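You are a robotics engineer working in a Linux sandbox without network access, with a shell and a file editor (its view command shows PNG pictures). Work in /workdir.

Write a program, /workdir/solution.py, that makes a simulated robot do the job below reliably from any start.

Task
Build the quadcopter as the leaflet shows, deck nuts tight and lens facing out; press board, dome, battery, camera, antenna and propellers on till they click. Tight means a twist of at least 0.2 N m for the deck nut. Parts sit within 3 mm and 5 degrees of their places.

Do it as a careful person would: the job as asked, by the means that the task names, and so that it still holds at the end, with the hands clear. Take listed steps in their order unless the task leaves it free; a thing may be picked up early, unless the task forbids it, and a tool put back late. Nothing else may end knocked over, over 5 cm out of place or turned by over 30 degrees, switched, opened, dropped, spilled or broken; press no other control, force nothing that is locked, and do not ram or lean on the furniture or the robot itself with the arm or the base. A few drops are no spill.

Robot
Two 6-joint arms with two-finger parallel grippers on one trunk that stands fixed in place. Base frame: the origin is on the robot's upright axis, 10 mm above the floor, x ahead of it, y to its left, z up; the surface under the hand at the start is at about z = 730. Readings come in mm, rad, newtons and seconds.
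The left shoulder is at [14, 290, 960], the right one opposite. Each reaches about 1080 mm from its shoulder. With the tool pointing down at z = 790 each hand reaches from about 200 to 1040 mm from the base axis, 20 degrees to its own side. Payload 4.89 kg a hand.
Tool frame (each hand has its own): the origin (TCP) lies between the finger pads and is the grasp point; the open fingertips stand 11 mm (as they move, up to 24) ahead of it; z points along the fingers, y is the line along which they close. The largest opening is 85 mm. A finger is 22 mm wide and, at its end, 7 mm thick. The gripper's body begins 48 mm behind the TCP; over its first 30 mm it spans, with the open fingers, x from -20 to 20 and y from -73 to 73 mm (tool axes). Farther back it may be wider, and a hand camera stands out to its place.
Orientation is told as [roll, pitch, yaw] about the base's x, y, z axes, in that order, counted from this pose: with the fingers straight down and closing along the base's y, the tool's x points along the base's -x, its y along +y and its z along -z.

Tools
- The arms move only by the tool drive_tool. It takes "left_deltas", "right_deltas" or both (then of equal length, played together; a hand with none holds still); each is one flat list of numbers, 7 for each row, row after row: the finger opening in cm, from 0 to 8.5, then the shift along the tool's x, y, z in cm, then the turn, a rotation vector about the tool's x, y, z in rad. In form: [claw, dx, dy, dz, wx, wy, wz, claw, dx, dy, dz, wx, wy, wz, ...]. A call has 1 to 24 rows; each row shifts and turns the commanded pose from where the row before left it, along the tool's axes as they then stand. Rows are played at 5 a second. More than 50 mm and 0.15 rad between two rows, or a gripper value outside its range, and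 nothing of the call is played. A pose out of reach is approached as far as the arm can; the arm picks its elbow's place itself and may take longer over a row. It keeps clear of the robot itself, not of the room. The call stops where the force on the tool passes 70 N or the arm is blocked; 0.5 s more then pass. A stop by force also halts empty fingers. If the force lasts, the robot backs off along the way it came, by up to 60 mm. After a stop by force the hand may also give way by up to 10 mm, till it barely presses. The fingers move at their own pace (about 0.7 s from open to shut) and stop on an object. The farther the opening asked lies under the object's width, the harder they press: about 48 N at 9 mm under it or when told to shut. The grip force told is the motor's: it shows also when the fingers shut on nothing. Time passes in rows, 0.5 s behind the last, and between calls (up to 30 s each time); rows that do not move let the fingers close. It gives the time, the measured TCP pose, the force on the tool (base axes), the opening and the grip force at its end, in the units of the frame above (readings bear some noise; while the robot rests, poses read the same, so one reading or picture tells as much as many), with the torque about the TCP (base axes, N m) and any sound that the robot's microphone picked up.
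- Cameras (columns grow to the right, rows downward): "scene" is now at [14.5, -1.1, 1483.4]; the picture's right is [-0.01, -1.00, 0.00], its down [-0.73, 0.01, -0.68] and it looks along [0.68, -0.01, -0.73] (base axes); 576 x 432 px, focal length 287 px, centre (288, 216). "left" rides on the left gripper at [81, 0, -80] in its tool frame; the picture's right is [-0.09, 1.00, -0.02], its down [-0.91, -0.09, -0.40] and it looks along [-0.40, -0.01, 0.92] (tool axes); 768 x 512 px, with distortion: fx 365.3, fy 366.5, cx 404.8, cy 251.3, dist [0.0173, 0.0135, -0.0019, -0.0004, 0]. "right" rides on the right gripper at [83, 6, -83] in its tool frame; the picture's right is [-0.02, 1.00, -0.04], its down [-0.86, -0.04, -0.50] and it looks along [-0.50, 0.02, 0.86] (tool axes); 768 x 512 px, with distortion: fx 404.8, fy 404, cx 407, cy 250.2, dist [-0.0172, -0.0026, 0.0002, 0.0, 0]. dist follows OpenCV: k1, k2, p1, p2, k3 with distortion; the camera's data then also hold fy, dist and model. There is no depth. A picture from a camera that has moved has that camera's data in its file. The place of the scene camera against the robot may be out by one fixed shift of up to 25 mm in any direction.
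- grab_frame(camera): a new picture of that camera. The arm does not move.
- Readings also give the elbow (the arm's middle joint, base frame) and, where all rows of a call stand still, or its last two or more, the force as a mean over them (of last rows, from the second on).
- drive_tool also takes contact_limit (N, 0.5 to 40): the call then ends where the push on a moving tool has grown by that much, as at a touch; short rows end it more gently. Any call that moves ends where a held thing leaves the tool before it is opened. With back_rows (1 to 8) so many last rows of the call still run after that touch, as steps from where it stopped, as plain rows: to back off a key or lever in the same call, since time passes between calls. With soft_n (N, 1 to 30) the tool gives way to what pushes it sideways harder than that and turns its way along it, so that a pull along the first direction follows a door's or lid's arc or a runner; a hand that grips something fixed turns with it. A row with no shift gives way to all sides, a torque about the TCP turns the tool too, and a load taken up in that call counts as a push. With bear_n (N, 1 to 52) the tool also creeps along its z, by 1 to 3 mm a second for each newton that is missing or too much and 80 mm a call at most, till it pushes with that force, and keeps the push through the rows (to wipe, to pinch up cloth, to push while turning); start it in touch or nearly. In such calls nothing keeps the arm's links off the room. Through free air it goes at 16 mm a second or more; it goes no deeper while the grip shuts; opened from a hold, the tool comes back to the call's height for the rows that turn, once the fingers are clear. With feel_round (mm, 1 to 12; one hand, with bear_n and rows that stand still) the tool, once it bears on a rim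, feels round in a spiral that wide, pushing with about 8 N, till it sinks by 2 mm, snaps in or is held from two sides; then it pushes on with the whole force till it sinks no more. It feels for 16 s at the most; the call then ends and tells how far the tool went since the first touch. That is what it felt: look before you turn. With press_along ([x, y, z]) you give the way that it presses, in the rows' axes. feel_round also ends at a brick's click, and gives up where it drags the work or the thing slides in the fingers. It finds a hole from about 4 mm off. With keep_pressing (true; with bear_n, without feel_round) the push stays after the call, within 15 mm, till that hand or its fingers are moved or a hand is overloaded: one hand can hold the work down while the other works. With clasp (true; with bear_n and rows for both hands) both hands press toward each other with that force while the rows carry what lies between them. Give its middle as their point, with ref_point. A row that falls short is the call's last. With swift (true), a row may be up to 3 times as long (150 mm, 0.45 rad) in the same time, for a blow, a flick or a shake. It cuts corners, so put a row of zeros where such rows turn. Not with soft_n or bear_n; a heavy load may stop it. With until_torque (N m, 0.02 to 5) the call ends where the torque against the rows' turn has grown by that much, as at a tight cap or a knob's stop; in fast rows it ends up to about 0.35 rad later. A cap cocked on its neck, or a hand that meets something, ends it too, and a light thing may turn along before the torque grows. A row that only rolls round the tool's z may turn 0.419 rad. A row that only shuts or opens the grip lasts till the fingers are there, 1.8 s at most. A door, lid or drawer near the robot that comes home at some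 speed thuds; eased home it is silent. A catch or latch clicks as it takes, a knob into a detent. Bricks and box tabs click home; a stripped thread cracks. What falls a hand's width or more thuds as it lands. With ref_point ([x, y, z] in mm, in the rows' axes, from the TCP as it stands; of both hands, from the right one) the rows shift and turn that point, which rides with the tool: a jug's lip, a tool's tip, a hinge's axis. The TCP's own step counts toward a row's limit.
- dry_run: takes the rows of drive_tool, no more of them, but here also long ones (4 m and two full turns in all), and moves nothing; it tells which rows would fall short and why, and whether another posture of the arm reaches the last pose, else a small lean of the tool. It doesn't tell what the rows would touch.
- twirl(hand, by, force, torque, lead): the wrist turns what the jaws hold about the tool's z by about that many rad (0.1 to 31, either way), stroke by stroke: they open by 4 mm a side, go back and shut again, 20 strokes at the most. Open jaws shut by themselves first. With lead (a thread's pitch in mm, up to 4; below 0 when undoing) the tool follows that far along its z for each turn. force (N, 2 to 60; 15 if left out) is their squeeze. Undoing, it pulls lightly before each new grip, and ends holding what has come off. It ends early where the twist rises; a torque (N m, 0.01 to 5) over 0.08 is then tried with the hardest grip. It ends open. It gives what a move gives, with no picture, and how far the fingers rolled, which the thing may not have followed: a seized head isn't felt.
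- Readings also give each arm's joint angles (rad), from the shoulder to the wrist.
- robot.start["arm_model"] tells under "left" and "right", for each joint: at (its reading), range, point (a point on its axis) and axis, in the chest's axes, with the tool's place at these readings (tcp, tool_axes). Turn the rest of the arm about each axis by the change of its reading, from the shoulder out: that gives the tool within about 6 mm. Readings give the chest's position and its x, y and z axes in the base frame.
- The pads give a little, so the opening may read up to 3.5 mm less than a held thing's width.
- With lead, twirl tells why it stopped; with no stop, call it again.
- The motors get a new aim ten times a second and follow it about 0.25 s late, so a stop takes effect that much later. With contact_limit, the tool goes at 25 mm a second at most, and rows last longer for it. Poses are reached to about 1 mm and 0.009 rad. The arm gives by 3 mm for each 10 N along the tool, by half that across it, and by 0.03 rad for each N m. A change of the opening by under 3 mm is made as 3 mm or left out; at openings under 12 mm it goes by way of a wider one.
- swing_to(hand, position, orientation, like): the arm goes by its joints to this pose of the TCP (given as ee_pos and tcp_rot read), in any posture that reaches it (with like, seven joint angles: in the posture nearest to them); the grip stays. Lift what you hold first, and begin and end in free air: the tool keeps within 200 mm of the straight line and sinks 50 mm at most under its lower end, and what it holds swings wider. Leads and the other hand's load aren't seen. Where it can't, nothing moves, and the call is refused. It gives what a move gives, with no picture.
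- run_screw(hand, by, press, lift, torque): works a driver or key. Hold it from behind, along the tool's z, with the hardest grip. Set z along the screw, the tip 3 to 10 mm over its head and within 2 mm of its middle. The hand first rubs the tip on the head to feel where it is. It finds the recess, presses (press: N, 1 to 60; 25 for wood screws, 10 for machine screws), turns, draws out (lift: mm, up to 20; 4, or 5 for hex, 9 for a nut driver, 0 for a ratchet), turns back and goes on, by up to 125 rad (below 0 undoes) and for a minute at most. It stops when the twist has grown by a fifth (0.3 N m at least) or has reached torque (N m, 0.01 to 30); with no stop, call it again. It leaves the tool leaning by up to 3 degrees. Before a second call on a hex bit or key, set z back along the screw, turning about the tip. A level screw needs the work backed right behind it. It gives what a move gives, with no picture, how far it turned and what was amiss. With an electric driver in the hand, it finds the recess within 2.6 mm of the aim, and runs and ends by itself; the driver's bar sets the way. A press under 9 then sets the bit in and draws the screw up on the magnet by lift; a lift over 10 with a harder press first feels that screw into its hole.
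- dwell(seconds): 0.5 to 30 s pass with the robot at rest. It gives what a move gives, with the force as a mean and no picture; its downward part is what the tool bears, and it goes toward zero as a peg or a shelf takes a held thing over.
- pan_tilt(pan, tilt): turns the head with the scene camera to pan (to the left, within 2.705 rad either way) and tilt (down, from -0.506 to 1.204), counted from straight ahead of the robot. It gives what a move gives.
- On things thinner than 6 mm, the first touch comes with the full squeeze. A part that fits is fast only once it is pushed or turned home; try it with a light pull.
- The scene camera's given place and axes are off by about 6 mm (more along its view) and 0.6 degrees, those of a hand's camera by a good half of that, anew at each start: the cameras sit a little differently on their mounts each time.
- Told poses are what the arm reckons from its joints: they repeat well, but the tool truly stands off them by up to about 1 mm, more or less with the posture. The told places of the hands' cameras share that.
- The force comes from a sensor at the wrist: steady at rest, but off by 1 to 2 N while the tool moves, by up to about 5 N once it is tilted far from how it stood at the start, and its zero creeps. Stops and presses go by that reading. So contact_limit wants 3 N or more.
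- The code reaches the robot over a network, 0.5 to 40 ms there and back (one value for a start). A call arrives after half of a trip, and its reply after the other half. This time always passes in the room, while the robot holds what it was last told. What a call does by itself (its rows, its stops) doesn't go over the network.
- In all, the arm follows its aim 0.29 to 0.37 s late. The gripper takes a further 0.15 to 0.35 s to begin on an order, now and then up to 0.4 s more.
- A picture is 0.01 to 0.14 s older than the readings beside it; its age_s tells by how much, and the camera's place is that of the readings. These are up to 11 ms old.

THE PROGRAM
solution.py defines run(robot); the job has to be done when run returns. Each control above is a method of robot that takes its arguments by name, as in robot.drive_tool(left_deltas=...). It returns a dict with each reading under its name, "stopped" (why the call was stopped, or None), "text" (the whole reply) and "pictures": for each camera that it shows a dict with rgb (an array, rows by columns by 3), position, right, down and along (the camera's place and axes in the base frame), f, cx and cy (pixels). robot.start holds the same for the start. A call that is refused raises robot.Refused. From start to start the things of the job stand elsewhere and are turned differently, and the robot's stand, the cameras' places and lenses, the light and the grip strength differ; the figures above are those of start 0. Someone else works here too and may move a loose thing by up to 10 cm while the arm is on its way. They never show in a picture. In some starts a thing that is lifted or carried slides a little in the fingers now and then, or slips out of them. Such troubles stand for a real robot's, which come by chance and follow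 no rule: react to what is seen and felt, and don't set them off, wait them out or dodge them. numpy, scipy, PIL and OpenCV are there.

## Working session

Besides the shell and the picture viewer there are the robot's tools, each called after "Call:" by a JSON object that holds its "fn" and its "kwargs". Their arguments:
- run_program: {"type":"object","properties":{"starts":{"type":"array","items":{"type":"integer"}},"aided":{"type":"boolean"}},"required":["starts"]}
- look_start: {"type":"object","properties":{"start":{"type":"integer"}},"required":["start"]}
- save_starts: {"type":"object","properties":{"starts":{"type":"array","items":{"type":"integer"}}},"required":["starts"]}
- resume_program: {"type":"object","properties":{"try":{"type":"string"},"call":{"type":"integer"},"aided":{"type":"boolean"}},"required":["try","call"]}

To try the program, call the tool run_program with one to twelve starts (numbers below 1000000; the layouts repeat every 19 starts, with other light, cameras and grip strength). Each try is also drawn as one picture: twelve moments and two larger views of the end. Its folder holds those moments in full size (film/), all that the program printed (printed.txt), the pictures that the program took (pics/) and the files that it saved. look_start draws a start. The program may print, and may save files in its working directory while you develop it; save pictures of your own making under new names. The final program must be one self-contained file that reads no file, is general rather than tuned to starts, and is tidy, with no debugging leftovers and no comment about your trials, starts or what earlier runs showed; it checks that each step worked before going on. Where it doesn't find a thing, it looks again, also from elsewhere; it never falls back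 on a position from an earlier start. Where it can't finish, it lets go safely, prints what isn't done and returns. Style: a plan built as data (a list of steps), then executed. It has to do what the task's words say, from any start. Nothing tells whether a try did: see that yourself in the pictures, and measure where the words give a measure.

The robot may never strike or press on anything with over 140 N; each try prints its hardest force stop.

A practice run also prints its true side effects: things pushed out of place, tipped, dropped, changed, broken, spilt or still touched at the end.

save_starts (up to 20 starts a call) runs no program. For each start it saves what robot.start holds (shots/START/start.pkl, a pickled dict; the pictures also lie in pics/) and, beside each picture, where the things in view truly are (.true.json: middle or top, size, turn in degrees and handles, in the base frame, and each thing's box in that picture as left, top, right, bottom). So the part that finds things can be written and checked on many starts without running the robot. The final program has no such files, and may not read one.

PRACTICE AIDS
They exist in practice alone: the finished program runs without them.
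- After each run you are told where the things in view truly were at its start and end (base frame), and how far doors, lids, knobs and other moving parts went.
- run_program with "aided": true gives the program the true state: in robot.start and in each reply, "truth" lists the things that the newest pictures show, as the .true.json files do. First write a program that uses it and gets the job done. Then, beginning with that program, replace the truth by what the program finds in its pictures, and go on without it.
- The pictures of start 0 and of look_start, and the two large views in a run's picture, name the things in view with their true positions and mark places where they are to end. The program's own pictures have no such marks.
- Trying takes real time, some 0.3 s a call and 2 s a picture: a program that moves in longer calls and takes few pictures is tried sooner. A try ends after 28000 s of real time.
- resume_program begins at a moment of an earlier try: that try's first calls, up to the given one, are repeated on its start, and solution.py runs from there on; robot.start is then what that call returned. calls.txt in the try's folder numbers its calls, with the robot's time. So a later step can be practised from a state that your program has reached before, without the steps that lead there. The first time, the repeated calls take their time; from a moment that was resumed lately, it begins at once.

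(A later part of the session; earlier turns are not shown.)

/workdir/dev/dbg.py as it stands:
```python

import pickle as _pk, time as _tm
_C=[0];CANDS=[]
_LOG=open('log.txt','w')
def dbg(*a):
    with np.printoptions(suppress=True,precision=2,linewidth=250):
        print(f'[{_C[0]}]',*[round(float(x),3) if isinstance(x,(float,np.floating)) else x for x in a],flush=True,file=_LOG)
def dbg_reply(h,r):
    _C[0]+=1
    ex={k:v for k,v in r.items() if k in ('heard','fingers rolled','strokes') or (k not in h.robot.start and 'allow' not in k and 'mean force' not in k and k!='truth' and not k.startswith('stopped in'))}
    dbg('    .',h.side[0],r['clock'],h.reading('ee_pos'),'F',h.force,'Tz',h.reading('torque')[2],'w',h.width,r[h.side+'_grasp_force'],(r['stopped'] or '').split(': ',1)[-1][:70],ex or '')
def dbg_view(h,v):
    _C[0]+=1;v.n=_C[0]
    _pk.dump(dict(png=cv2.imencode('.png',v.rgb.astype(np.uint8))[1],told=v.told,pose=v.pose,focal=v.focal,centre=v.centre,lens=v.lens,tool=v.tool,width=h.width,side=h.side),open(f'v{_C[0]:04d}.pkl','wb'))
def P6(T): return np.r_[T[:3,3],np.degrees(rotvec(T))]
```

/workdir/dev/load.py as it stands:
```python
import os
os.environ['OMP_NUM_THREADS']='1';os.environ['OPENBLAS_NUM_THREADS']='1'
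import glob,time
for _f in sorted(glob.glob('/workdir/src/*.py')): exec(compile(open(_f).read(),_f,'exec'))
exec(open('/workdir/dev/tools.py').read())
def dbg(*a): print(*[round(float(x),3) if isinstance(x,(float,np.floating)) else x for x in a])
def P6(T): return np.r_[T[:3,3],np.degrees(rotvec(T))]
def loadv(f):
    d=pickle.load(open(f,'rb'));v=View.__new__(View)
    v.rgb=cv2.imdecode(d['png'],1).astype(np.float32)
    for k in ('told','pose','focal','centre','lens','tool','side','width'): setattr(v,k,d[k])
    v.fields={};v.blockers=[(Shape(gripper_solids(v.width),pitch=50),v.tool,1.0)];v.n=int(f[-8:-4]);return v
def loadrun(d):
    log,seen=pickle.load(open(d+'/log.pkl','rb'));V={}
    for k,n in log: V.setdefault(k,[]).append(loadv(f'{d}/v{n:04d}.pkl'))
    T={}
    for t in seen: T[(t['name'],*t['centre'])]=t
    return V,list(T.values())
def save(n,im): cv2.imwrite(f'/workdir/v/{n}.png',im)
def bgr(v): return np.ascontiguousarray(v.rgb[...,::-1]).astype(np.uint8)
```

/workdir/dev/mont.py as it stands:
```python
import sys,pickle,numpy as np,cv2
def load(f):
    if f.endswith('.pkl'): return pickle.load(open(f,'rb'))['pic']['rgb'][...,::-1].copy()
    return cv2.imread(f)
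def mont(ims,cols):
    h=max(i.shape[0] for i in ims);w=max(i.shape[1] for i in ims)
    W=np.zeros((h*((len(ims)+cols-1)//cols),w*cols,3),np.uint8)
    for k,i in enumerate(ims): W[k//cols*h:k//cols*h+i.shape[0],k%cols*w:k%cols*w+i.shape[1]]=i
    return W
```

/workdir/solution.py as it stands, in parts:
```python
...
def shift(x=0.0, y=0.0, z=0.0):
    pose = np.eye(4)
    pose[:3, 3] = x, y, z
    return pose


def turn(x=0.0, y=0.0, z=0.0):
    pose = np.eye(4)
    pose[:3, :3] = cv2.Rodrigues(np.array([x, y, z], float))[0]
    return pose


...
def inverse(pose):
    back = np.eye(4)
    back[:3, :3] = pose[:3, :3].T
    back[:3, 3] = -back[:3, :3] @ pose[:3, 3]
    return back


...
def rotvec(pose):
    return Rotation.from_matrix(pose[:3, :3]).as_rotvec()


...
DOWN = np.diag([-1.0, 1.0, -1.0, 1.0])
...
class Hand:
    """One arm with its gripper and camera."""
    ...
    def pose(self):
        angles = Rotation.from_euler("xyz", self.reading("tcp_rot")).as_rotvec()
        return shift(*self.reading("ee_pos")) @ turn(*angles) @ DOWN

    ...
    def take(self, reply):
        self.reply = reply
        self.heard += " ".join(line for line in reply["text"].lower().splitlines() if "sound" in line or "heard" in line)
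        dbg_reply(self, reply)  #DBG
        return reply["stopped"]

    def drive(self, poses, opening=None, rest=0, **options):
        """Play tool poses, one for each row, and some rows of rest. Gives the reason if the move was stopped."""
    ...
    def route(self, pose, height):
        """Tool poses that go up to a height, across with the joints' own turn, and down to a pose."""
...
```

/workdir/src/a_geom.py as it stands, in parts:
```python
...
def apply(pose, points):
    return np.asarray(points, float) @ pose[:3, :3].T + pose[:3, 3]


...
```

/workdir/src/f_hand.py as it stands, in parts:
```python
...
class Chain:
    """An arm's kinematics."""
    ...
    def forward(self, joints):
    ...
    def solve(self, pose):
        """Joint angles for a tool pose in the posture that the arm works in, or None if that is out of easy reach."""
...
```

View /workdir/start0/pics/000_scene.png

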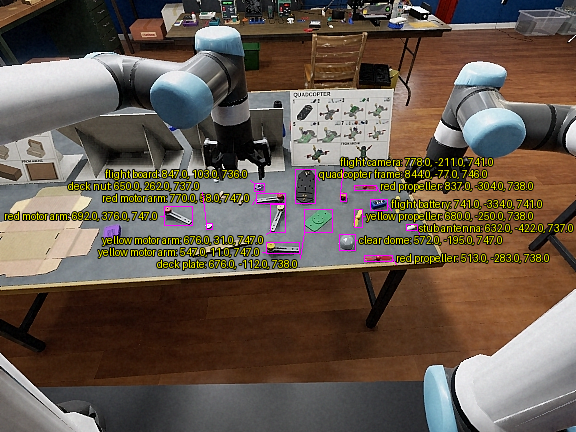

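```bash
cd /workdir && time python dev/p2.py; cat dev/tools.py; ls runs/009_start0 | head -80; head -c 6000 dev/tab.txt
```

```text
runs/010_start21 16 20 23 []
runs/010_start23 17 26 23 [('yellow propeller', 0.58, array([ 808., -286.]))]
runs/010_start25 16 33 44 []
runs/010_start32 17 28 33 []
runs/010_start33 17 17 18 []
runs/010_start34 16 19 30 []
frame [0.39, 0.4, 0.41, 0.41, 0.41, 0.46] false [0.06, -0.03, -0.07]
deck plate [0.45, 0.46, 0.49, 0.49, 0.49, 0.52] false []
red arm [0.56, 0.57, 0.57, 0.57, 0.57, 0.58] false []
yellow arm [0.47, 0.52, 0.54, 0.54, 0.56, 0.56] false [0.16, 0.15, 0.13, 0.06, 0.05]
red propeller [0.61, 0.61, 0.64, 0.64, 0.65, 0.65] false []
yellow propeller [0.62, 0.64, 0.64, 0.65, 0.66, 0.67] false []
battery [0.59, 0.59, 0.59, 0.6, 0.63, 0.64] false []
camera [0.41, 0.47, 0.5, 0.54, 0.54, 0.54] false [0.11, 0.1, 0.06, 0.05, 0.04]
board [0.31, 0.41, 0.46, 0.47, 0.5] false [0.21, 0.15]
deck nut [0.55, 0.56, 0.6, 0.62, 0.62, 0.63] false [0.23, 0.22, 0.2, 0.18, 0.13]
dome [0.39, 0.47, 0.51, 0.52, 0.54, 0.54] false [0.08, 0.07, -0.54]
antenna [0.47, 0.49, 0.53, 0.54, 0.57] false [0.28, 0.27, 0.24, 0.24, 0.22]
import pickle,glob,inspect,sys,json
sys.path.append('/workdir/dev')
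from mont import mont
np.set_printoptions(suppress=True,precision=2,linewidth=200)
def overlay(v,bodies,size=400,pad=8,dots=True):
    px=[v.trace(s,p,v.edges_of(s,p))[0] for s,p in bodies]
    a=np.vstack(px)
    if len(a)==0: return np.zeros((size,size,3),np.uint8)
    c=(a.min(0)+a.max(0))/2;r=(a.max(0)-a.min(0)).max()/2+pad;k=size/2/r
    M=np.array([[k,0,size/2-k*c[0]],[0,k,size/2-k*c[1]]])
    im=cv2.warpAffine(np.ascontiguousarray(v.rgb[...,::-1]).clip(0,255).astype(np.uint8),M,(size,size),flags=cv2.INTER_CUBIC)
    for q,col in zip(px,itertools.cycle([(255,0,255),(0,255,0),(255,255,0),(0,128,255)])):
        for u in q@M[:,:2].T+M[:,2]:
            if dots: cv2.circle(im,(int(round(u[0]*4)),int(round(u[1]*4))),3,col,-1,cv2.LINE_AA,2)
    return im
calls.txt
film
film.png
pics
printed.txt
solution.py
v0016.pkl
v0018.pkl
v0021.pkl
v0028.pkl
v0030.pkl
v0033.pkl
v0037.pkl
v0042.pkl
v0044.pkl
v0046.pkl
v0049.pkl
v0052.pkl
v0057.pkl
v0059.pkl
v0061.pkl
v0064.pkl
v0067.pkl
v0072.pkl
v0074.pkl
v0076.pkl
v0079.pkl
v0083.pkl
v0094.pkl
v0097.pkl
v0099.pkl
v0102.pkl
v0105.pkl
v0110.pkl
v0112.pkl
v0114.pkl
v0117.pkl
v0120.pkl
v0125.pkl
v0127.pkl
v0129.pkl
v0132.pkl
v0135.pkl
v0146.pkl
v0148.pkl
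v0150.pkl
v0153.pkl
v0156.pkl
v0167.pkl
v0169.pkl
v0171.pkl
v0174.pkl
v0177.pkl
v0188.pkl
v0190.pkl
v0192.pkl
v0195.pkl
v0198.pkl
v0209.pkl
v0211.pkl
v0213.pkl
v0216.pkl
v0219.pkl
v0226.pkl
start 0 16
   clear dome         [572, -195, 747] [49, 49, 33] -22 0 [730, 763] 
   deck nut           [650, 262, 737] [20, 20, 14] 72 0 [730, 744] 
   deck nut           [885, 273, 737] [20, 20, 14] -125 0 [730, 744] 
   deck plate         [676, -112, 738] [55, 100, 15] -135 0 [730, 745] 
   flight battery     [741, -334, 741] [55, 23, 20] 108 0 [730, 751] 
   flight board       [847, 103, 736] [27, 27, 11] -124 0 [730, 741] 
   flight camera      [778, -211, 741] [20, 28, 21] -100 0 [730, 752] 
   quadcopter frame   [844, -77, 746] [68, 182, 32] 83 0 [730, 762] 
   red motor arm      [692, 376, 747] [105, 27, 45] 64 9 [717, 777] 
   red motor arm      [770, 58, 747] [105, 27, 45] -91 9 [717, 777] 
   red propeller      [513, -283, 738] [88, 16, 16] -89 0 [730, 746] 
   red propeller      [837, -304, 738] [88, 16, 16] -93 0 [730, 746] 
   stub antenna       [632, -422, 737] [15, 15, 33] 111 94 [729, 745] 
   yellow motor arm   [547, 11, 747] [105, 27, 45] 92 9 [717, 777] 
   yellow motor arm   [676, 31, 747] [105, 27, 45] -19 9 [717, 777] 
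   yellow propeller   [680, -250, 738] [88, 16, 16] -25 0 [730, 746] 
start 1 16
   clear dome         [500, -472, 758] [50, 50, 34] -176 0 [741, 775] 
   deck nut           [505, -626, 748] [20, 20, 14] -174 0 [741, 755] 
   deck nut           [656, -18, 748] [20, 20, 14] -118 0 [741, 755] 
   deck plate         [539, -61, 749] [55, 101, 15] -160 0 [741, 756] 
   flight battery     [430, -501, 752] [55, 24, 21] 5 0 [741, 762] 
   flight board       [724, -240, 747] [28, 28, 11] 24 0 [741, 752] 
   flight camera      [529, -565, 752] [20, 29, 22] -14 0 [741, 763] 
   quadcopter frame   [655, -160, 757] [69, 184, 32] -99 0 [741, 773] 
   red motor arm      [527, -202, 759] [107, 28, 45] -91 9 [728, 789] 
   red motor arm      [654, 181, 759] [107, 28, 45] 169 9 [728, 789] 
   red propeller      [719, -476, 750] [89, 16, 16] -123 0 [741, 758] 
   red propeller      [771, -300, 750] [89, 16, 16] -5 0 [741, 758] 
   stub antenna       [849, -156, 748] [15, 15, 34] 77 94 [740, 757] 
   yellow motor arm   [662, 85, 759] [107, 28, 45] -85 9 [728, 789] 
   yellow motor arm   [849, 112, 759] [107, 28, 45] 97 9 [728, 789] 
   yellow propeller   [681, -562, 750] [89, 16, 16] -7 0 [741, 758] 
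start 2 16
   clear dome         [804, -70, 747] [47, 47, 32] 168 0 [731, 762] 
   deck nut           [502, -260, 737] [19, 19, 13] 35 0 [731, 744] 
   deck nut           [802, 151, 737] [19, 19, 13] -155 0 [731, 744] 
   deck plate         [732, 36, 745] [52, 95, 14] -121 14 [730, 761] 
   flight battery     [491, -190, 740] [52, 22, 20] 63 0 [731, 750] 
   flight board       [734, 19, 736] [26, 26, 10] 162 0 [731, 741] 
   flight camera      [485, -101, 741] [19, 27, 21] -102 0 [731, 751] 
   quadcopter frame   [619, -103, 746] [66, 174, 30] -76 0 [731, 761] 
   red motor arm      [504, 44, 747] [101, 26, 43] -91 9 [718, 776] 
   red motor arm      [553, 371, 747] [101, 26, 43] 15 9 [718, 776] 
   red propeller      [607, -437, 738] [84, 15, 15] -9 0 [731, 746] 
   red propeller      [735, -298, 738] [84, 15, 15] -163 0 [731, 746] 
   stub antenna       [658, 286, 737] [14, 14, 32] 54 94 [729, 745] 
   yellow motor arm   [633, 98, 747] [101, 26, 43] -80 9 [718, 776] 
   yellow motor arm   [751, 263, 747] [101, 26, 43] 10 9 [718, 776] 
   yellow propeller   [609, -341, 738] [84, 15, 15] 40 0 [731, 746] 
start 3 16
   clear dome         [521, -338, 749] [47, 47, 32] 81 0 [733, 765] 
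   deck nut           [621, -40, 740] [19, 19, 13] 60 0 [733, 746] 
   deck nut           [640, -234, 740] [19, 19, 13] -94 0 [733, 746] 
   deck plate         [457, 159, 740] [52, 95, 14] -179 0 [733, 747] 
   flight battery     [721, -290, 743] [52, 22, 20] -18 0 [733, 753] 
   flight board       [821, 143, 739] [26, 26, 10] 128 0 [733, 744] 
   flight camera      [526, -74, 744] [19, 27, 21] 30 0 [733, 754] 
   quadcopter frame   [578, 87, 749] [65, 174, 30] 84 0 [733, 764] 
   red motor arm      [666, 509, 750] [101, 26, 43] 145 9 [721, 778] 
   red motor arm      [757, 405, 750] [101, 26, 43] 15 9 [721, 778] 
   red propeller      [547, -250, 741] [84, 15, 15] -35 0 [733, 749] 
   red propeller      [608, -112, 741] [84, 15, 15] 90 0 [733, 749] 
   stub antenna       [472, 66, 740] [14, 14, 32] 121 94 [732, 748] 
   yellow motor arm   [457, 291, 750] [101, 26, 43] 0 9 [721, 778] 
   yellow motor arm   [668, 208, 750] [101, 26, 43] -106 9 [721, 778] 
   yellow propeller   [808, -219, 741] [84, 15, 15] 53 0 [733, 749] 
start 4 16
   clear dome         [879, -63, 755] [47, 47, 32] -167 0 [739, 771] 
   deck nut           [722, 128, 745] [19, 19, 13] 170 0 [739, 752] 
   deck nut           [858, 76, 745] [19, 19, 13] -161 0 [739, 752] 
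   deck plate         [824, 315, 746] [52, 95, 14] -67 0 [739, 753] 
   flight battery     [807, -388, 749] [52, 22, 20] -98 0 [739, 759] 
   flight board       [757, 100, 744] [26, 26, 10] 92 0 [739, 749] 
   flight camera      [748, -140, 749] [19, 27, 21] 147 0 [739, 759] 
   quadcopter frame   [668, 18, 754] [65, 174, 30] -103 0 [739, 769] 
   red motor arm      [632, 205, 761] [101, 26, 43] -9 1 [739, 783] 
   red motor arm      [653, 407, 755] [101, 26, 43] -37 9 [726, 784] 
   red propeller      [743, -186, 747] [84, 15, 15] -36 0 [739, 754] 
   red propeller      [796, -152, 747] [84, 15, 15] 115 0 [739, 754] 
   stub antenna       [560, 152, 745] [14, 14, 32] 118 94 [737, 753] 
   yellow motor arm   [554, 267, 755] [101, 26, 43] 89 9 [726, 784] 
   yellow motor arm   [641, 264, 761] [101, 26, 43] -5 1 [739, 783] 
   yellow propeller   [580, -381, 747] [84, 15, 15] 3 0 [739, 754] 
start 5 16
   clear dome         [476, -306, 750] [47, 47, 32] 12 0 [734, 766] 
   deck nut           [573, -223, 741] [19, 19, 13] 18 0 [734, 747] 
   deck nut           [580, 509, 741] [19, 19, 13] 94 0 [734, 747] 
   deck plate         [729, 247, 741] [52, 95, 14] 159 0 [734, 748] 
   flight battery     [744, 120, 744] [52, 22, 20] 152 0 [734, 754] 
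   flight board       [732,
real	2m25.530s
user	2m24.506s
sys	0m1.253s
```

View /workdir/v/m1.png

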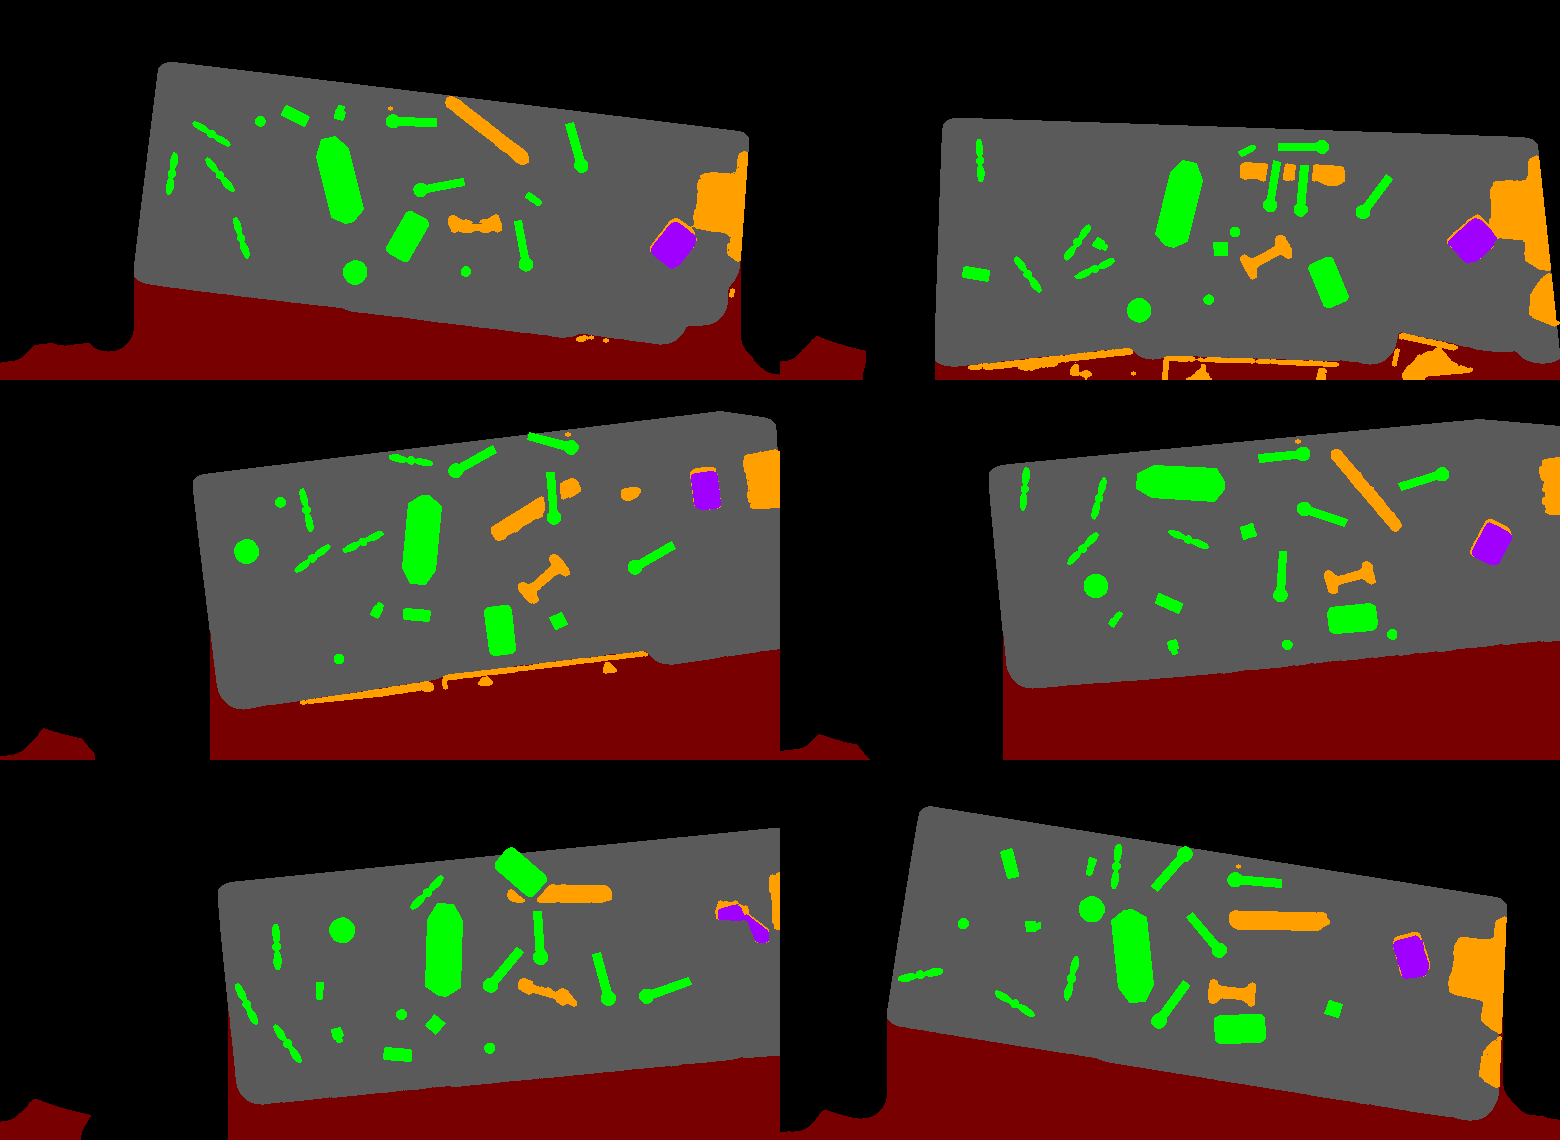

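View /workdir/runs/009_start0/film.png

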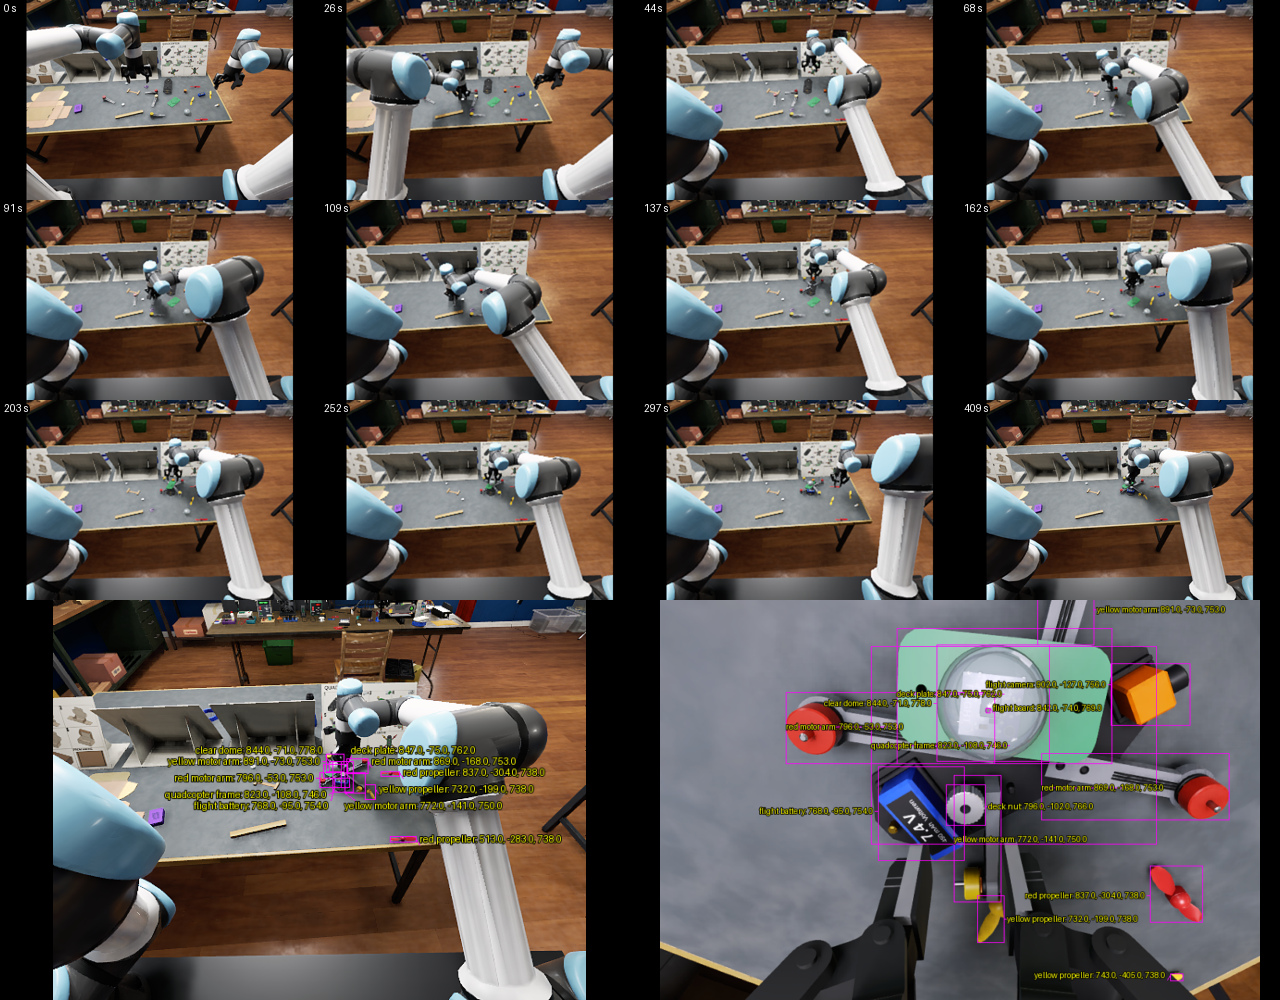

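```bash
cd /workdir && grep -E "=====|held change|above|gap|press|AFTER" runs/009_start0/printed.txt | cut -c1-190 | sed 's/  */ /g' | head -90
```

```text
[26] ===== arm
[37] frame [ 831.91 -111.58 730.8 -0.01 0.01 -11.86] 0.329 held change [-0.1 -0.11 -0.01 0.1 0.03 0.11] 0.665
[38] above [ 0.4 -0.19 9.04 0.14 -0.19 0.14]
[39] gap [ 0.19 -0.35 0.38 -0.27 0.1 0.19]
[42] AFTER arm [ 832.29 -111.2 730.66 0. -0. -11.89] [-0.03 -0.34 0.3 0.2 0.22 0.15] 0.735
[42] ===== arm
[52] frame [ 832.01 -111.21 730.66 0.01 0.08 -11.96] 0.391 held change [-0.01 -0.01 0.04 0.02 0.03 -0.02] 0.665
[53] above [-0.11 0.03 9.39 -0.14 0.1 0.07]
[54] gap [-0.21 0.29 0.48 -0.14 0.21 0.07]
[57] AFTER arm [ 831.71 -111.17 730.45 0.04 0.08 -11.95] [-0.07 0.16 0.22 -0.32 0.13 0.13] 0.735
[57] ===== arm
[67] frame [ 832.08 -110.55 730.99 -0.08 -0.08 -11.84] 0.563 held change [ 0.03 0.05 0.03 0.08 0.07 -0.03] 0.634
[68] above [-0. -0.12 9.5 -0.03 0.22 0.03]
[69] gap [-0.14 -0.07 0.46 0.25 0.05 -0.03]
[72] AFTER arm [ 831.99 -110.56 730.93 -0.09 -0.12 -11.81] [-0.4 0.22 0.5 0.08 0.88 0.03] 0.65
[72] ===== cam
[83] frame [ 832.09 -110.7 730.85 -0.01 0.04 -11.8 ] 0.376 held change [-0.02 -0.04 0.01 -0.01 -0.06 0.03] 0.534
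[84] above [ 0.78 0.03 7.32 -0.24 -0.38 0.02]
[85] gap [ 0.82 0.05 1.72 -0.24 -0.27 0.14]
[86] press 10 [ 2.23 0.21 -0.78 -0.07 -0.44 0.02] 
[87] press 20 [ 3.6 0.03 -2.38 0.05 -0.61 0.02] 
[88] press 30 [ 3.49 0.13 -2.58 0.05 -0.44 0.02] 
[89] press 40 [ 3.56 0.22 -2.58 0.05 -0.61 0.02] 
[90] press 50 [ 3.7 0.36 -2.68 0.05 -0.55 0.02] 
[94] AFTER cam [ 831.1 -110.47 730.83 -0.17 -0.31 -11.96] [-0.11 0.21 1.35 -0.04 1.52 -0.85] 0.528
[94] ===== arm
[105] frame [ 831.65 -110.66 730.96 -0.21 0.02 -11.8 ] 0.622 held change [-0.13 -0.08 -0.01 -0.06 0.1 0.15] 0.404
[106] above [-0.37 -0.3 9.11 0.02 0.06 0.03]
[107] gap [-0.65 -0.36 7.61 0.02 0.06 0.03]
[110] AFTER arm [ 831.73 -110.7 730.66 -0.2 0.09 -11.74] [ 0.17 0.37 -1.43 -1.39 -1.22 -1.03] 0.202
[110] ===== plate
[120] frame [ 831.34 -110.24 730.65 -0.06 -0.1 -11.59] 0.599 held change [-0.05 0.01 -0.01 0.06 0.07 0.05] 0.603
[121] above [ 0.27 -0.45 12.61 0.01 0.08 -0.35]
[122] gap [ 0.29 -0.55 7.91 0.01 0.08 -0.35]
[125] AFTER plate [ 831.25 -110.72 730.46 -0.05 -0.24 -11.71] [ 0.12 0.38 0.61 2.38 -1.51 -0.37] 0.076
[125] ===== board
[135] frame [ 831.25 -110.57 730.57 -0.13 -0.1 -11.64] 0.366 held change [-0.01 -0.05 -0.01 -0. -0.02 -0.09] 0.6
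[136] above [ 0.62 0.16 13.08 0.25 -0.11 -0.1 ]
[137] gap [ 0.95 0.37 13.18 0.36 -0.23 -0.1 ]
[138] press 10 [ 0.71 0.28 12.98 0.08 -0.4 -0.1 ] 
[139] press 20 [ 1.76 -0.05 12.38 0.19 -0.28 0.01] 
[140] press 30 [ 1.92 0.46 12.18 0.36 -0.4 -0.1 ] 
[141] press 40 [ 2.6 1.21 11.98 0.59 -0.4 0.01] 
[142] press 50 [ 3.06 1.83 10.58 0.88 -0.51 0.01] 
[146] AFTER board [ 831.59 -110.39 730.34 -0.24 -0.29 -11.66] [-0.1 -0.17 -0.19 -0.4 0.71 1.05] 0.115
[146] ===== dome
[156] frame [ 831.63 -110.18 730.28 -0.08 -0.14 -11.47] 0.398 held change [ 0.14 0.09 -0. -0.02 -0.01 -2.61] 0.192
[157] above [ 0.92 1.74 17.77 0.7 -0.17 0.14]
[158] gap [ 0.69 1.05 17.57 0.42 -0.3 0.14]
[159] press 10 [ 0.7 1.33 17.37 0.29 -0.03 0.14] 
[160] press 20 [ 1.19 1.28 17.07 0.62 0.11 0.26] 
[161] press 30 [ 1.69 2.3 16.58 0.93 -0.27 0.14] 
[162] press 40 [ 2.09 2.4 16.28 1.23 -0.48 0.15] 
[163] press 50 [ 2.97 2.2 13.69 1.67 -1.15 0.04] 
[167] AFTER dome [ 832.49 -110.46 729.88 -0.3 -0.38 -11.69] [ 0.1 0. 0.5 0.02 -0.3 -0.21] 0.055
[167] ===== batt
[177] frame [ 832.66 -110.63 729.81 -0.15 -0.2 -11.81] 0.125 held change [-0.01 0.15 -0.04 0.18 -0.02 0.16] 0.593
[178] above [-0.42 0.21 6.65 -0.23 0.14 0.07]
[179] gap [-0.29 0.33 6.15 -0.23 0.03 0.07]
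[180] press 10 [ 0.19 0.03 3.15 -0.23 0.03 -0.1 ] 
[181] press 20 [ 0.62 -0.11 2.96 -0.29 0.03 -0.1 ] 
[182] press 30 [ 0.5 -0.16 1.75 -0.12 -0.09 -0.04] heard: snap
[183] press 40 [ 0.88 -0.6 1.75 -0.35 -0.09 -0.04] 
[184] press 50 [ 1.02 -1.28 1.75 -0.35 -0.09 0.07] 
[188] AFTER batt [ 834.27 -110.07 729.5 -0.18 0.01 -11.98] [-0.12 1.18 0.62 3.33 0.25 -0.12] 0.543
[188] ===== yp
[198] frame [ 833.92 -110.24 730.95 -0.07 0.07 -12.11] 0.425 held change [ 0.08 -0.05 -0.03 0.02 0.05 -0.13] 0.6
[199] above [-0.37 -0.93 9.92 -0.28 -0.02 0.03]
[200] gap [-0.23 -0.54 5.82 -0.28 -0.02 0.03]
[201] press 10 [ 0.15 -0.42 5.33 -0.17 -0.24 0.09] 
[202] press 20 [ 0.94 0.48 4.63 0.23 -0.41 -0.08] 
[203] press 30 [ 1.76 0.02 4.23 0.35 -0.87 0.04] 
[204] press 40 [ 2.41 0.3 4.24 0.41 -1.16 0.04] 
[205] press 50 [ 3.58 1.36 3.75 0.64 -1.33 0.1 ] 
[209] AFTER yp [ 834.41 -109.4 730.68 0.01 0.15 -11.65] [-0.05 0.11 -0.59 0.45 0.32 1.63] -0.005
[209] ===== nut
[219] frame [ 834.2 -109.59 731.2 -0.02 0.12 -11.67] 0.259 held change [ 0.02 -0. -0. -0. 0. 0.01] 0.584
[220] above [-0.19 -0.17 8.61 0.09 -0.03 -0.17]
[221] gap [-0.48 -0.29 5.31 -0.03 -0.02 -0.17]
[222] gap [-0.4 -0.17 5.31 -0.03 -0.02 -0.17]
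[223] gap [ 0.14 1.66 4.82 0.18 0.14 -119.97]
[226] AFTER nut [ 834.03 -110.29 731.21 0.1 0.08 -13.33] [-0.01 -0.21 3.34 -3.05 0.04 -2.27] 0.773
```

```bash
cd /workdir && cat dev/t3.py; cat runs/011_start0/log.txt | cut -c1-110 | sed 's/  */ /g' | grep -v "^\[[0-9]*\] \. " | head -50; grep -A22 "===== cam" runs/009_start0/printed.txt | tail -3| cut -c1-150;  grep -A36 "===== cam" runs/009_start0/printed.txt | tail -14| cut -c1-150
```

```text
def run(robot):
    np.set_printoptions(suppress=True,precision=1,linewidth=250)
    h=Hand(robot,'right');h.drive(h.route(shift(600,-100,850)@turn(z=.5)@DOWN,850),rest=2)
    def go(rows,**k): h.take(robot.drive_tool(right_deltas=[x for r in rows for x in [8.5,r[0]/10,r[1]/10,r[2]/10,0,0,0]],**k));return (inverse(p0)@h.pose)[:3,3]
    for name,rows,k in (('step',[(.25,0,0)],{}),('soft',[(.25,0,0)],dict(soft_n=20)),('lim',[(.25,0,0)],dict(contact_limit=10)),('rest',[(0,0,0)],{}),('updown',[(0,0,-4),(0,0,4),(0,0,0)],{}),('side',[(3,0,0),(-3,0,0),(0,0,0)],{}),('stepz',[(.25,0,2)],{})):
        p0=h.pose;print(name);print(np.array([go(rows,**k) for _ in range(14)]).T)
[88]     . r 147.5 [ 900.7 -125.   772.1] F [-0.6 -1.4 30. ] Tz 0.03 w 19.6 47.9  
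[88] press 30 [ 3.49  0.13 -2.58  0.05 -0.44  0.02] 
[89]     . r 149.7 [ 900.7 -124.9  772.1] F [-0.1 -1.5 39.7] Tz 0.03 w 19.6 47.5  
[89] press 40 [ 3.56  0.22 -2.58  0.05 -0.61  0.02] 
[90]     . r 151.9 [ 900.9 -124.8  772. ] F [-2.4 -2.2 50.1] Tz 0.05 w 19.6 47.7  
[90] press 50 [ 3.7   0.36 -2.68  0.05 -0.55  0.02] 
[91]     . r 153.0 [ 900.7 -124.8  772.2] F [ 4.4  0.1 16.8] Tz 0.02 w 19.6 47.7  
[92]     . r 156.1 [ 899.6 -124.9  774.1] F [-0.3 -0.1  0.4] Tz 0.02 w 27.9 0.1  
[93]     . r 157.5 [ 897.7 -124.6  807.1] F [-0.1 -0.1 -0.2] Tz 0.01 w 27.9 0.2  
[94] AFTER cam [ 831.1  -110.47  730.83   -0.17   -0.31  -11.96] [-0.11  0.21  1.35 -0.04  1.52 -0.85] 0.528
[94] ===== arm
[95]     . r 162.1 [719.4 -93.3 848.8] F [-0.1 -0.1  0.3] Tz 0.01 w 27.9 0.0  
[96]     . r 166.3 [546.2 -61.6 855.6] F [-0.3 -0.8  0. ] Tz 0.02 w 27.9 0.2  
[97] arm A [548.87 -25.66 733.1    7.48  -6.93  91.92] 0.916
[98]     . r 168.1 [547.3  12.2 789.7] F [ 0.2 -0.7  0.3] Tz 0.0 w 27.9 0.2  
[99] arm AB [548.85 -25.97 733.47   7.25  -7.28  91.94] 0.651
[100]     . r 169.8 [546.2  16.  765. ] F [ 0.  -0.7  0. ] Tz 0.01 w 27.9 0.0  
```

```bash
cd /workdir && cat runs/011_start0/printed.txt | head -32; grep -A24 "===== batt" runs/009_start0/printed.txt | tail -8 | cut -c1-130;  grep -A38 "===== batt" runs/009_start0/printed.txt | tail -14 | grep " \. "| cut -c1-130
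```

```text
step
[[ 0.2  1.   1.   1.6  1.6  1.6  1.6  2.3  2.2  2.2  2.2  2.2  3.6  3.8]
 [-0.1  0.4  0.4 -0.7 -0.7 -0.7 -0.7 -0.  -0.1 -0.1 -0.1 -0.1 -0.3 -0.5]
 [-0.  -0.3 -0.2 -0.2 -0.2 -0.2 -0.2 -0.   0.1  0.1  0.1  0.1 -0.2 -0.2]]
soft
[[ 0.   0.   0.   0.   0.   1.1  1.   1.   1.   1.1  1.2  2.   2.   2. ]
 [ 0.   0.   0.   0.   0.   0.5  0.4  0.4  0.4 -0.4 -0.4  0.3  0.3  0.3]
 [ 0.   0.   0.   0.   0.  -0.   0.1  0.1  0.1 -0.1 -0.  -0.1 -0.  -0. ]]
lim
[[ 0.   0.   0.3  1.1  1.4  1.5  1.5  1.5  2.3  2.4  2.4  2.4  2.4  2.4]
 [ 0.   0.   0.1  0.3 -0.5 -0.4 -0.4 -0.4 -0.1 -0.1 -0.1 -0.1 -0.1 -0.1]
 [ 0.   0.  -0.  -0.1  0.2  0.2  0.2  0.2 -0.1 -0.1 -0.1 -0.1 -0.1 -0.1]]
rest
[[0. 0. 0. 0. 0. 0. 0. 0. 0. 0. 0. 0. 0. 0.]
 [0. 0. 0. 0. 0. 0. 0. 0. 0. 0. 0. 0. 0. 0.]
 [0. 0. 0. 0. 0. 0. 0. 0. 0. 0. 0. 0. 0. 0.]]
updown
[[ 1.1  1.1  1.1  1.1  1.1  1.2  1.3  1.2  1.   1.1  1.   1.1  1.   1. ]
 [-0.2 -0.2 -0.1 -0.1 -0.1 -0.1 -0.   0.1 -0.1 -0.1 -0.   0.  -0.   0.1]
 [ 0.1  0.2  0.6  0.2  0.4  0.6 -0.   0.3  0.2  0.5  0.3  0.6  0.5  0.3]]
side
[[-0.  -0.3 -0.6 -0.4 -0.3 -0.4 -0.5 -0.4 -0.4 -0.5 -0.7 -0.7 -0.5 -0.6]
 [-0.1 -0.1 -0.1 -0.  -0.3 -0.  -0.1 -0.1 -0.2 -0.3 -0.2 -0.2 -0.4 -0.4]
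 [ 0.1  0.1  0.5  0.5  0.5  0.5  0.5  0.5  0.4  0.5  0.5  0.5  0.4  0.5]]
stepz
[[-0.2  1.   1.   1.   0.7  1.2  2.3  2.4  2.5  2.4  2.4  2.4  2.4  2.7]
 [-0.1  0.5  0.3  0.5  0.4 -0.6  0.1  0.1 -0.   0.2  0.2  0.1  0.2  0.3]
 [ 1.8  4.   6.1  7.1  9.4 11.2 13.4 15.4 17.4 19.4 21.4 23.2 25.4 27.4]]
[181]     . r 282.9 [766.2 -95.9 772.8] F [-6.3 -2.8 20.8] Tz -0.07 w 54.8 47.7  
[181] press 20 [ 0.62 -0.11  2.96 -0.29  0.03 -0.1 ] 
[182]     . r 285.1 [766.3 -96.1 771.6] F [-8.  -3.8 28.4] Tz -0.01 w 54.8 48.0  {'heard': 'snap'}
[182] press 30 [ 0.5  -0.16  1.75 -0.12 -0.09 -0.04] heard: snap
[183]     . r 287.4 [766.7 -95.8 771.6] F [-7.9 -4.4 39.7] Tz 0.02 w 54.8 47.3  
[183] press 40 [ 0.88 -0.6   1.75 -0.35 -0.09 -0.04] 
[184]     . r 289.6 [767.4 -95.8 771.6] F [-10.1  -2.9  49.1] Tz 0.01 w 54.8 48.3  
[184] press 50 [ 1.02 -1.28  1.75 -0.35 -0.09  0.07] 
[185]     . r 290.6 [767.1 -95.8 771.8] F [ 4.7  1.2 13.1] Tz 0.02 w 54.8 47.4  
[186]     . r 292.9 [767.2 -95.8 771.9] F [ 0.3 -0.8  0.6] Tz 0.03 w 63.1 0.1  
[187]     . r 294.3 [764.  -96.7 810. ] F [ 0.  -0.1 -0.2] Tz -0.01 w 63.1 0.0  
[189]     . r 296.8 [ 745.7 -285.8  845.3] F [0.2 0.5 0.3] Tz 0.01 w 27.3 0.0  
[191]     . r 298.5 [ 679.8 -249.7  781.2] F [ 0.1 -0.6  0.8] Tz 0.01 w 27.3 0.1  
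[193]     . r 300.2 [ 680.  -249.7  756.3] F [-0.4 -0.8  0.6] Tz 0.01 w 27.3 0.0  
[194]     . r 302.2 [ 680.  -249.6  756.4] F [ 0.  -0.7  1. ] Tz 0.01 w 15.6 47.7  
[196]     . r 303.6 [ 679.7 -249.8  781.4] F [-0.1 -0.3 -0.1] Tz 0.0 w 15.6 47.6  
[197]     . r 306.9 [ 743.7 -169.4  814.1] F [-0.2 -0.6  0.6] Tz 0.01 w 15.6 48.5  
```

```bash
cd /workdir && cat > dev/t3.py <<'EOF'

def run(robot):
    np.set_printoptions(suppress=True,precision=1,linewidth=250)
    h=Hand(robot,'right');h.drive(h.route(shift(600,-100,850)@turn(z=.5)@DOWN,850),rest=2)
    def go(rows,**k):
        h.take(robot.drive_tool(right_deltas=[float(x) for r in rows for x in [8.5,r[0]/10,r[1]/10,r[2]/10,*r[3:]]],**k));d=inverse(p0)@h.pose;return np.r_[h.pose[:3,3]-p0[:3,3],1000*rotvec(d)]
    for name,rows,k in (('rx',[(0,0,0,.003,0,0)],{}),('ry',[(0,0,0,0,.003,0)],{}),('rz',[(0,0,0,0,0,.003)],{}),('far',[(0,0,-20,0,0,0),(0,0,20,0,0,0),(0,)*6],{}),('farx',[(20,0,0,0,0,0),(-20,0,0,0,0,0),(0,)*6],{})):
        p0=h.pose;print(name);print(np.array([go(rows,**k) for _ in range(10)]).T)
    print(robot.start['arm_model']['right']['range'])
EOF
cat src/*.py dev/dbg.py dev/t3.py > solution.py
```

```text
(no output)
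```

Call:
{"fn": "run_program", "kwargs": {"starts": [0], "aided": true}}

```text
start 0: the program ran to its end; ended at 52 s after 51 calls; force stops 0; side effects: none; picture: runs/012_start0/film.png
truly, at the start (base frame, mm): quadcopter frame middle [844.0, -77.0, 746.0], turned 83.0 degrees; red motor arm middle [692.0, 376.0, 747.0], turned 64.0 degrees; yellow motor arm middle [676.0, 31.0, 747.0], turned -19.0 degrees; red motor arm middle [770.0, 58.0, 747.0], turned -91.0 degrees; yellow motor arm middle [547.0, 11.0, 747.0], turned 92.0 degrees; deck plate middle [676.0, -112.0, 738.0], turned -135.0 degrees; deck nut middle [885.0, 273.0, 737.0], turned -125.0 degrees; deck nut middle [650.0, 262.0, 737.0], turned 72.0 degrees; flight board middle [847.0, 103.0, 736.0], turned -124.0 degrees; clear dome middle [572.0, -195.0, 747.0], turned -22.0 degrees; flight battery middle [741.0, -334.0, 741.0], turned 108.0 degrees; flight camera middle [778.0, -211.0, 741.0], turned -100.0 degrees; stub antenna middle [632.0, -422.0, 737.0], turned 111.0 degrees; red propeller middle [513.0, -283.0, 738.0], turned -89.0 degrees; yellow propeller middle [680.0, -250.0, 738.0], turned -25.0 degrees; red propeller middle [837.0, -304.0, 738.0], turned -93.0 degrees
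truly, at the end (base frame, mm): quadcopter frame middle [844.0, -77.0, 746.0], turned 83.0 degrees; red motor arm middle [692.0, 376.0, 747.0], turned 64.0 degrees; yellow motor arm middle [676.0, 31.0, 747.0], turned -19.0 degrees; red motor arm middle [770.0, 58.0, 747.0], turned -91.0 degrees; yellow motor arm middle [547.0, 11.0, 747.0], turned 92.0 degrees; deck plate middle [676.0, -112.0, 738.0], turned -135.0 degrees; deck nut middle [885.0, 273.0, 737.0], turned -125.0 degrees; deck nut middle [650.0, 262.0, 737.0], turned 72.0 degrees; flight board middle [847.0, 103.0, 736.0], turned -124.0 degrees; clear dome middle [572.0, -195.0, 747.0], turned -22.0 degrees; flight battery middle [741.0, -334.0, 741.0], turned 108.0 degrees; flight camera middle [778.0, -211.0, 741.0], turned -100.0 degrees; stub antenna middle [632.0, -422.0, 737.0], turned 111.0 degrees; red propeller middle [513.0, -283.0, 738.0], turned -89.0 degrees; yellow propeller middle [680.0, -250.0, 738.0], turned -25.0 degrees; red propeller middle [837.0, -304.0, 738.0], turned -93.0 degrees
rx
[[ 0.   0.   0.3  0.3  0.3  0.2  0.2  0.2  0.2  0.2]
 [-0.1 -0.1 -0.5 -0.4 -0.4 -0.3 -0.3 -0.3 -0.3 -0.2]
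 [ 0.1  0.1  0.1  0.2  0.3  0.2  0.2  0.2  0.2  0.2]
 [ 0.   0.   7.   7.  10.  19.  19.  19.  26.  26. ]
 [ 0.   0.   6.   6.  -3.   2.   2.   2.   6.   6. ]
 [ 0.   0.  -0.  -0.   0.  -0.  -0.  -0.  -0.1 -0.1]]
ry
[[ 0.   0.   0.   0.1  0.2  0.2  0.2  0.3  0.3  0.5]
 [ 0.   0.   0.   0.1  0.   0.   0.   0.   0.   0.1]
 [ 0.   0.   0.  -0.1  0.1  0.   0.   0.   0.2  0.4]
 [ 0.   0.   0.   3.   3.   3.  -2.  -2.   7.   2. ]
 [ 0.   0.   0.  10.   8.   8.  17.  17.  20.  27. ]
 [ 0.   0.   0.  -0.3 -0.2 -0.2 -0.5 -0.5 -0.6 -0.8]]
rz
[[-0.1 -0.1 -0.1 -0.1  0.  -0.1 -0.1  0.   0.   0. ]
 [-0.1 -0.1 -0.1 -0.1 -0.1 -0.1 -0.1 -0.1 -0.1 -0.1]
 [-0.2 -0.1 -0.2 -0.2 -0.1 -0.2 -0.1 -0.1 -0.1 -0.1]
 [ 0.  -0.3 -0.3 -0.3 -1.5 -1.5 -1.5 -0.8 -0.8 -0.8]
 [ 2.   2.3  2.3  2.3  2.5  2.5  2.5  2.8  2.8  2.8]
 [-0.1  8.9  8.9  8.9 16.9 16.9 16.9 25.9 25.9 25.9]]
far
[[-0.5 -0.8 -0.2 -0.4 -0.2 -0.2 -0.1 -0.2 -0.2 -0.3]
 [-0.1 -0.1 -0.9 -0.8 -0.7 -0.6 -0.7 -0.6 -0.3 -0.6]
 [-0.3 -0.2 -0.5 -0.4  0.  -0.2 -0.4 -0.3 -0.5 -0.4]
 [ 1.7  1.7  1.7  1.7  1.7  1.7  1.7  1.7  1.7  1.7]
 [-2.7 -2.7 -2.7 -2.7 -2.7 -2.7 -2.7 -2.7 -2.7 -2.7]
 [ 9.1  9.1  9.1  9.1  9.1  9.1  9.1  9.1  9.1  9.1]]
farx
[[-0.1 -0.3 -0.2  0.6  0.3  0.1  0.1  0.6  0.5 -0.3]
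 [-0.1  0.3 -0.2  0.4  0.1  0.3 -0.1 -0.2 -0.1 -0.2]
 [-0.5 -0.5 -0.1  0.1  0.  -0.4  0.2 -0.3  0.2 -0.1]
 [ 0.   0.   0.   0.   0.   0.   0.   0.   0.   0. ]
 [ 0.   0.   0.   0.   0.   0.   0.   0.   0.   0. ]
 [ 0.   0.   0.   0.   0.   0.   0.   0.   0.   0. ]]
[[-2.96706, 2.96706], [-1.65806, 1.95477], [0.0, 0.0], [0.03491, 2.86234], [-1.15192, 4.76475], [-2.96706, 2.96706], [-3.05433, 3.05433]]
```

```bash
cd /workdir && python - <<'EOF'
exec(open('/workdir/dev/load.py').read())
s=pickle.load(open('shots/0/start.pkl','rb'))
print([k for k in s])
m=s['arm_model']['right']
c=Chain(m,shift(*s['chest position']))
t,p,a=c.forward(c.at)
print(apply(inverse(t),p));print(a@t[:3,:3]);print(p)
t0=time.time()
for i in range(100): c.solve(shift(700,100,780)@turn(z=1)@DOWN)
print((time.time()-t0)*10,'ms')
V,T=loadrun('runs/010_start32')
save('m1',mont([bgr(v) for v in V['survey'] if v.tool[0,3]>600][:6],2))
EOF
```

```text
['stopped', 'text', 'clock', 'left_ee_pos', 'left_tcp_rot', 'left_ft_force', 'left_torque', 'left_grip_width', 'left_grasp_force', 'left_joint angles', 'left_elbow', 'right_ee_pos', 'right_tcp_rot', 'right_ft_force', 'right_torque', 'right_grip_width', 'right_grasp_force', 'right_joint angles', 'right_elbow', 'chest position', 'chest axes', 'head pan, tilt', 'pictures', 'arm_model']
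[[ 502.2   -51.3    16.41]
 [ 479.3    84.8    16.38]
 [ 470.12  -49.72 -407.38]
 [ 119.65 -108.67 -242.09]
 [  98.55   16.63 -242.12]
 [  -0.03    0.06 -142.1 ]]
[[-0.   -0.   -1.  ]
 [-0.17  0.99 -0.  ]
 [-0.17  0.99 -0.  ]
 [ 0.17 -0.99  0.  ]
 [ 0.99  0.17  0.  ]
 [-0.    0.    1.  ]]
[[  60.  -420.   960. ]
 [  82.9 -283.9  960. ]
 [  92.  -418.3 1383.8]
 [ 442.5 -477.3 1218.6]
 [ 463.6 -352.  1218.6]
 [ 562.2 -368.6 1118.6]]
1.6365790367126465 ms
```

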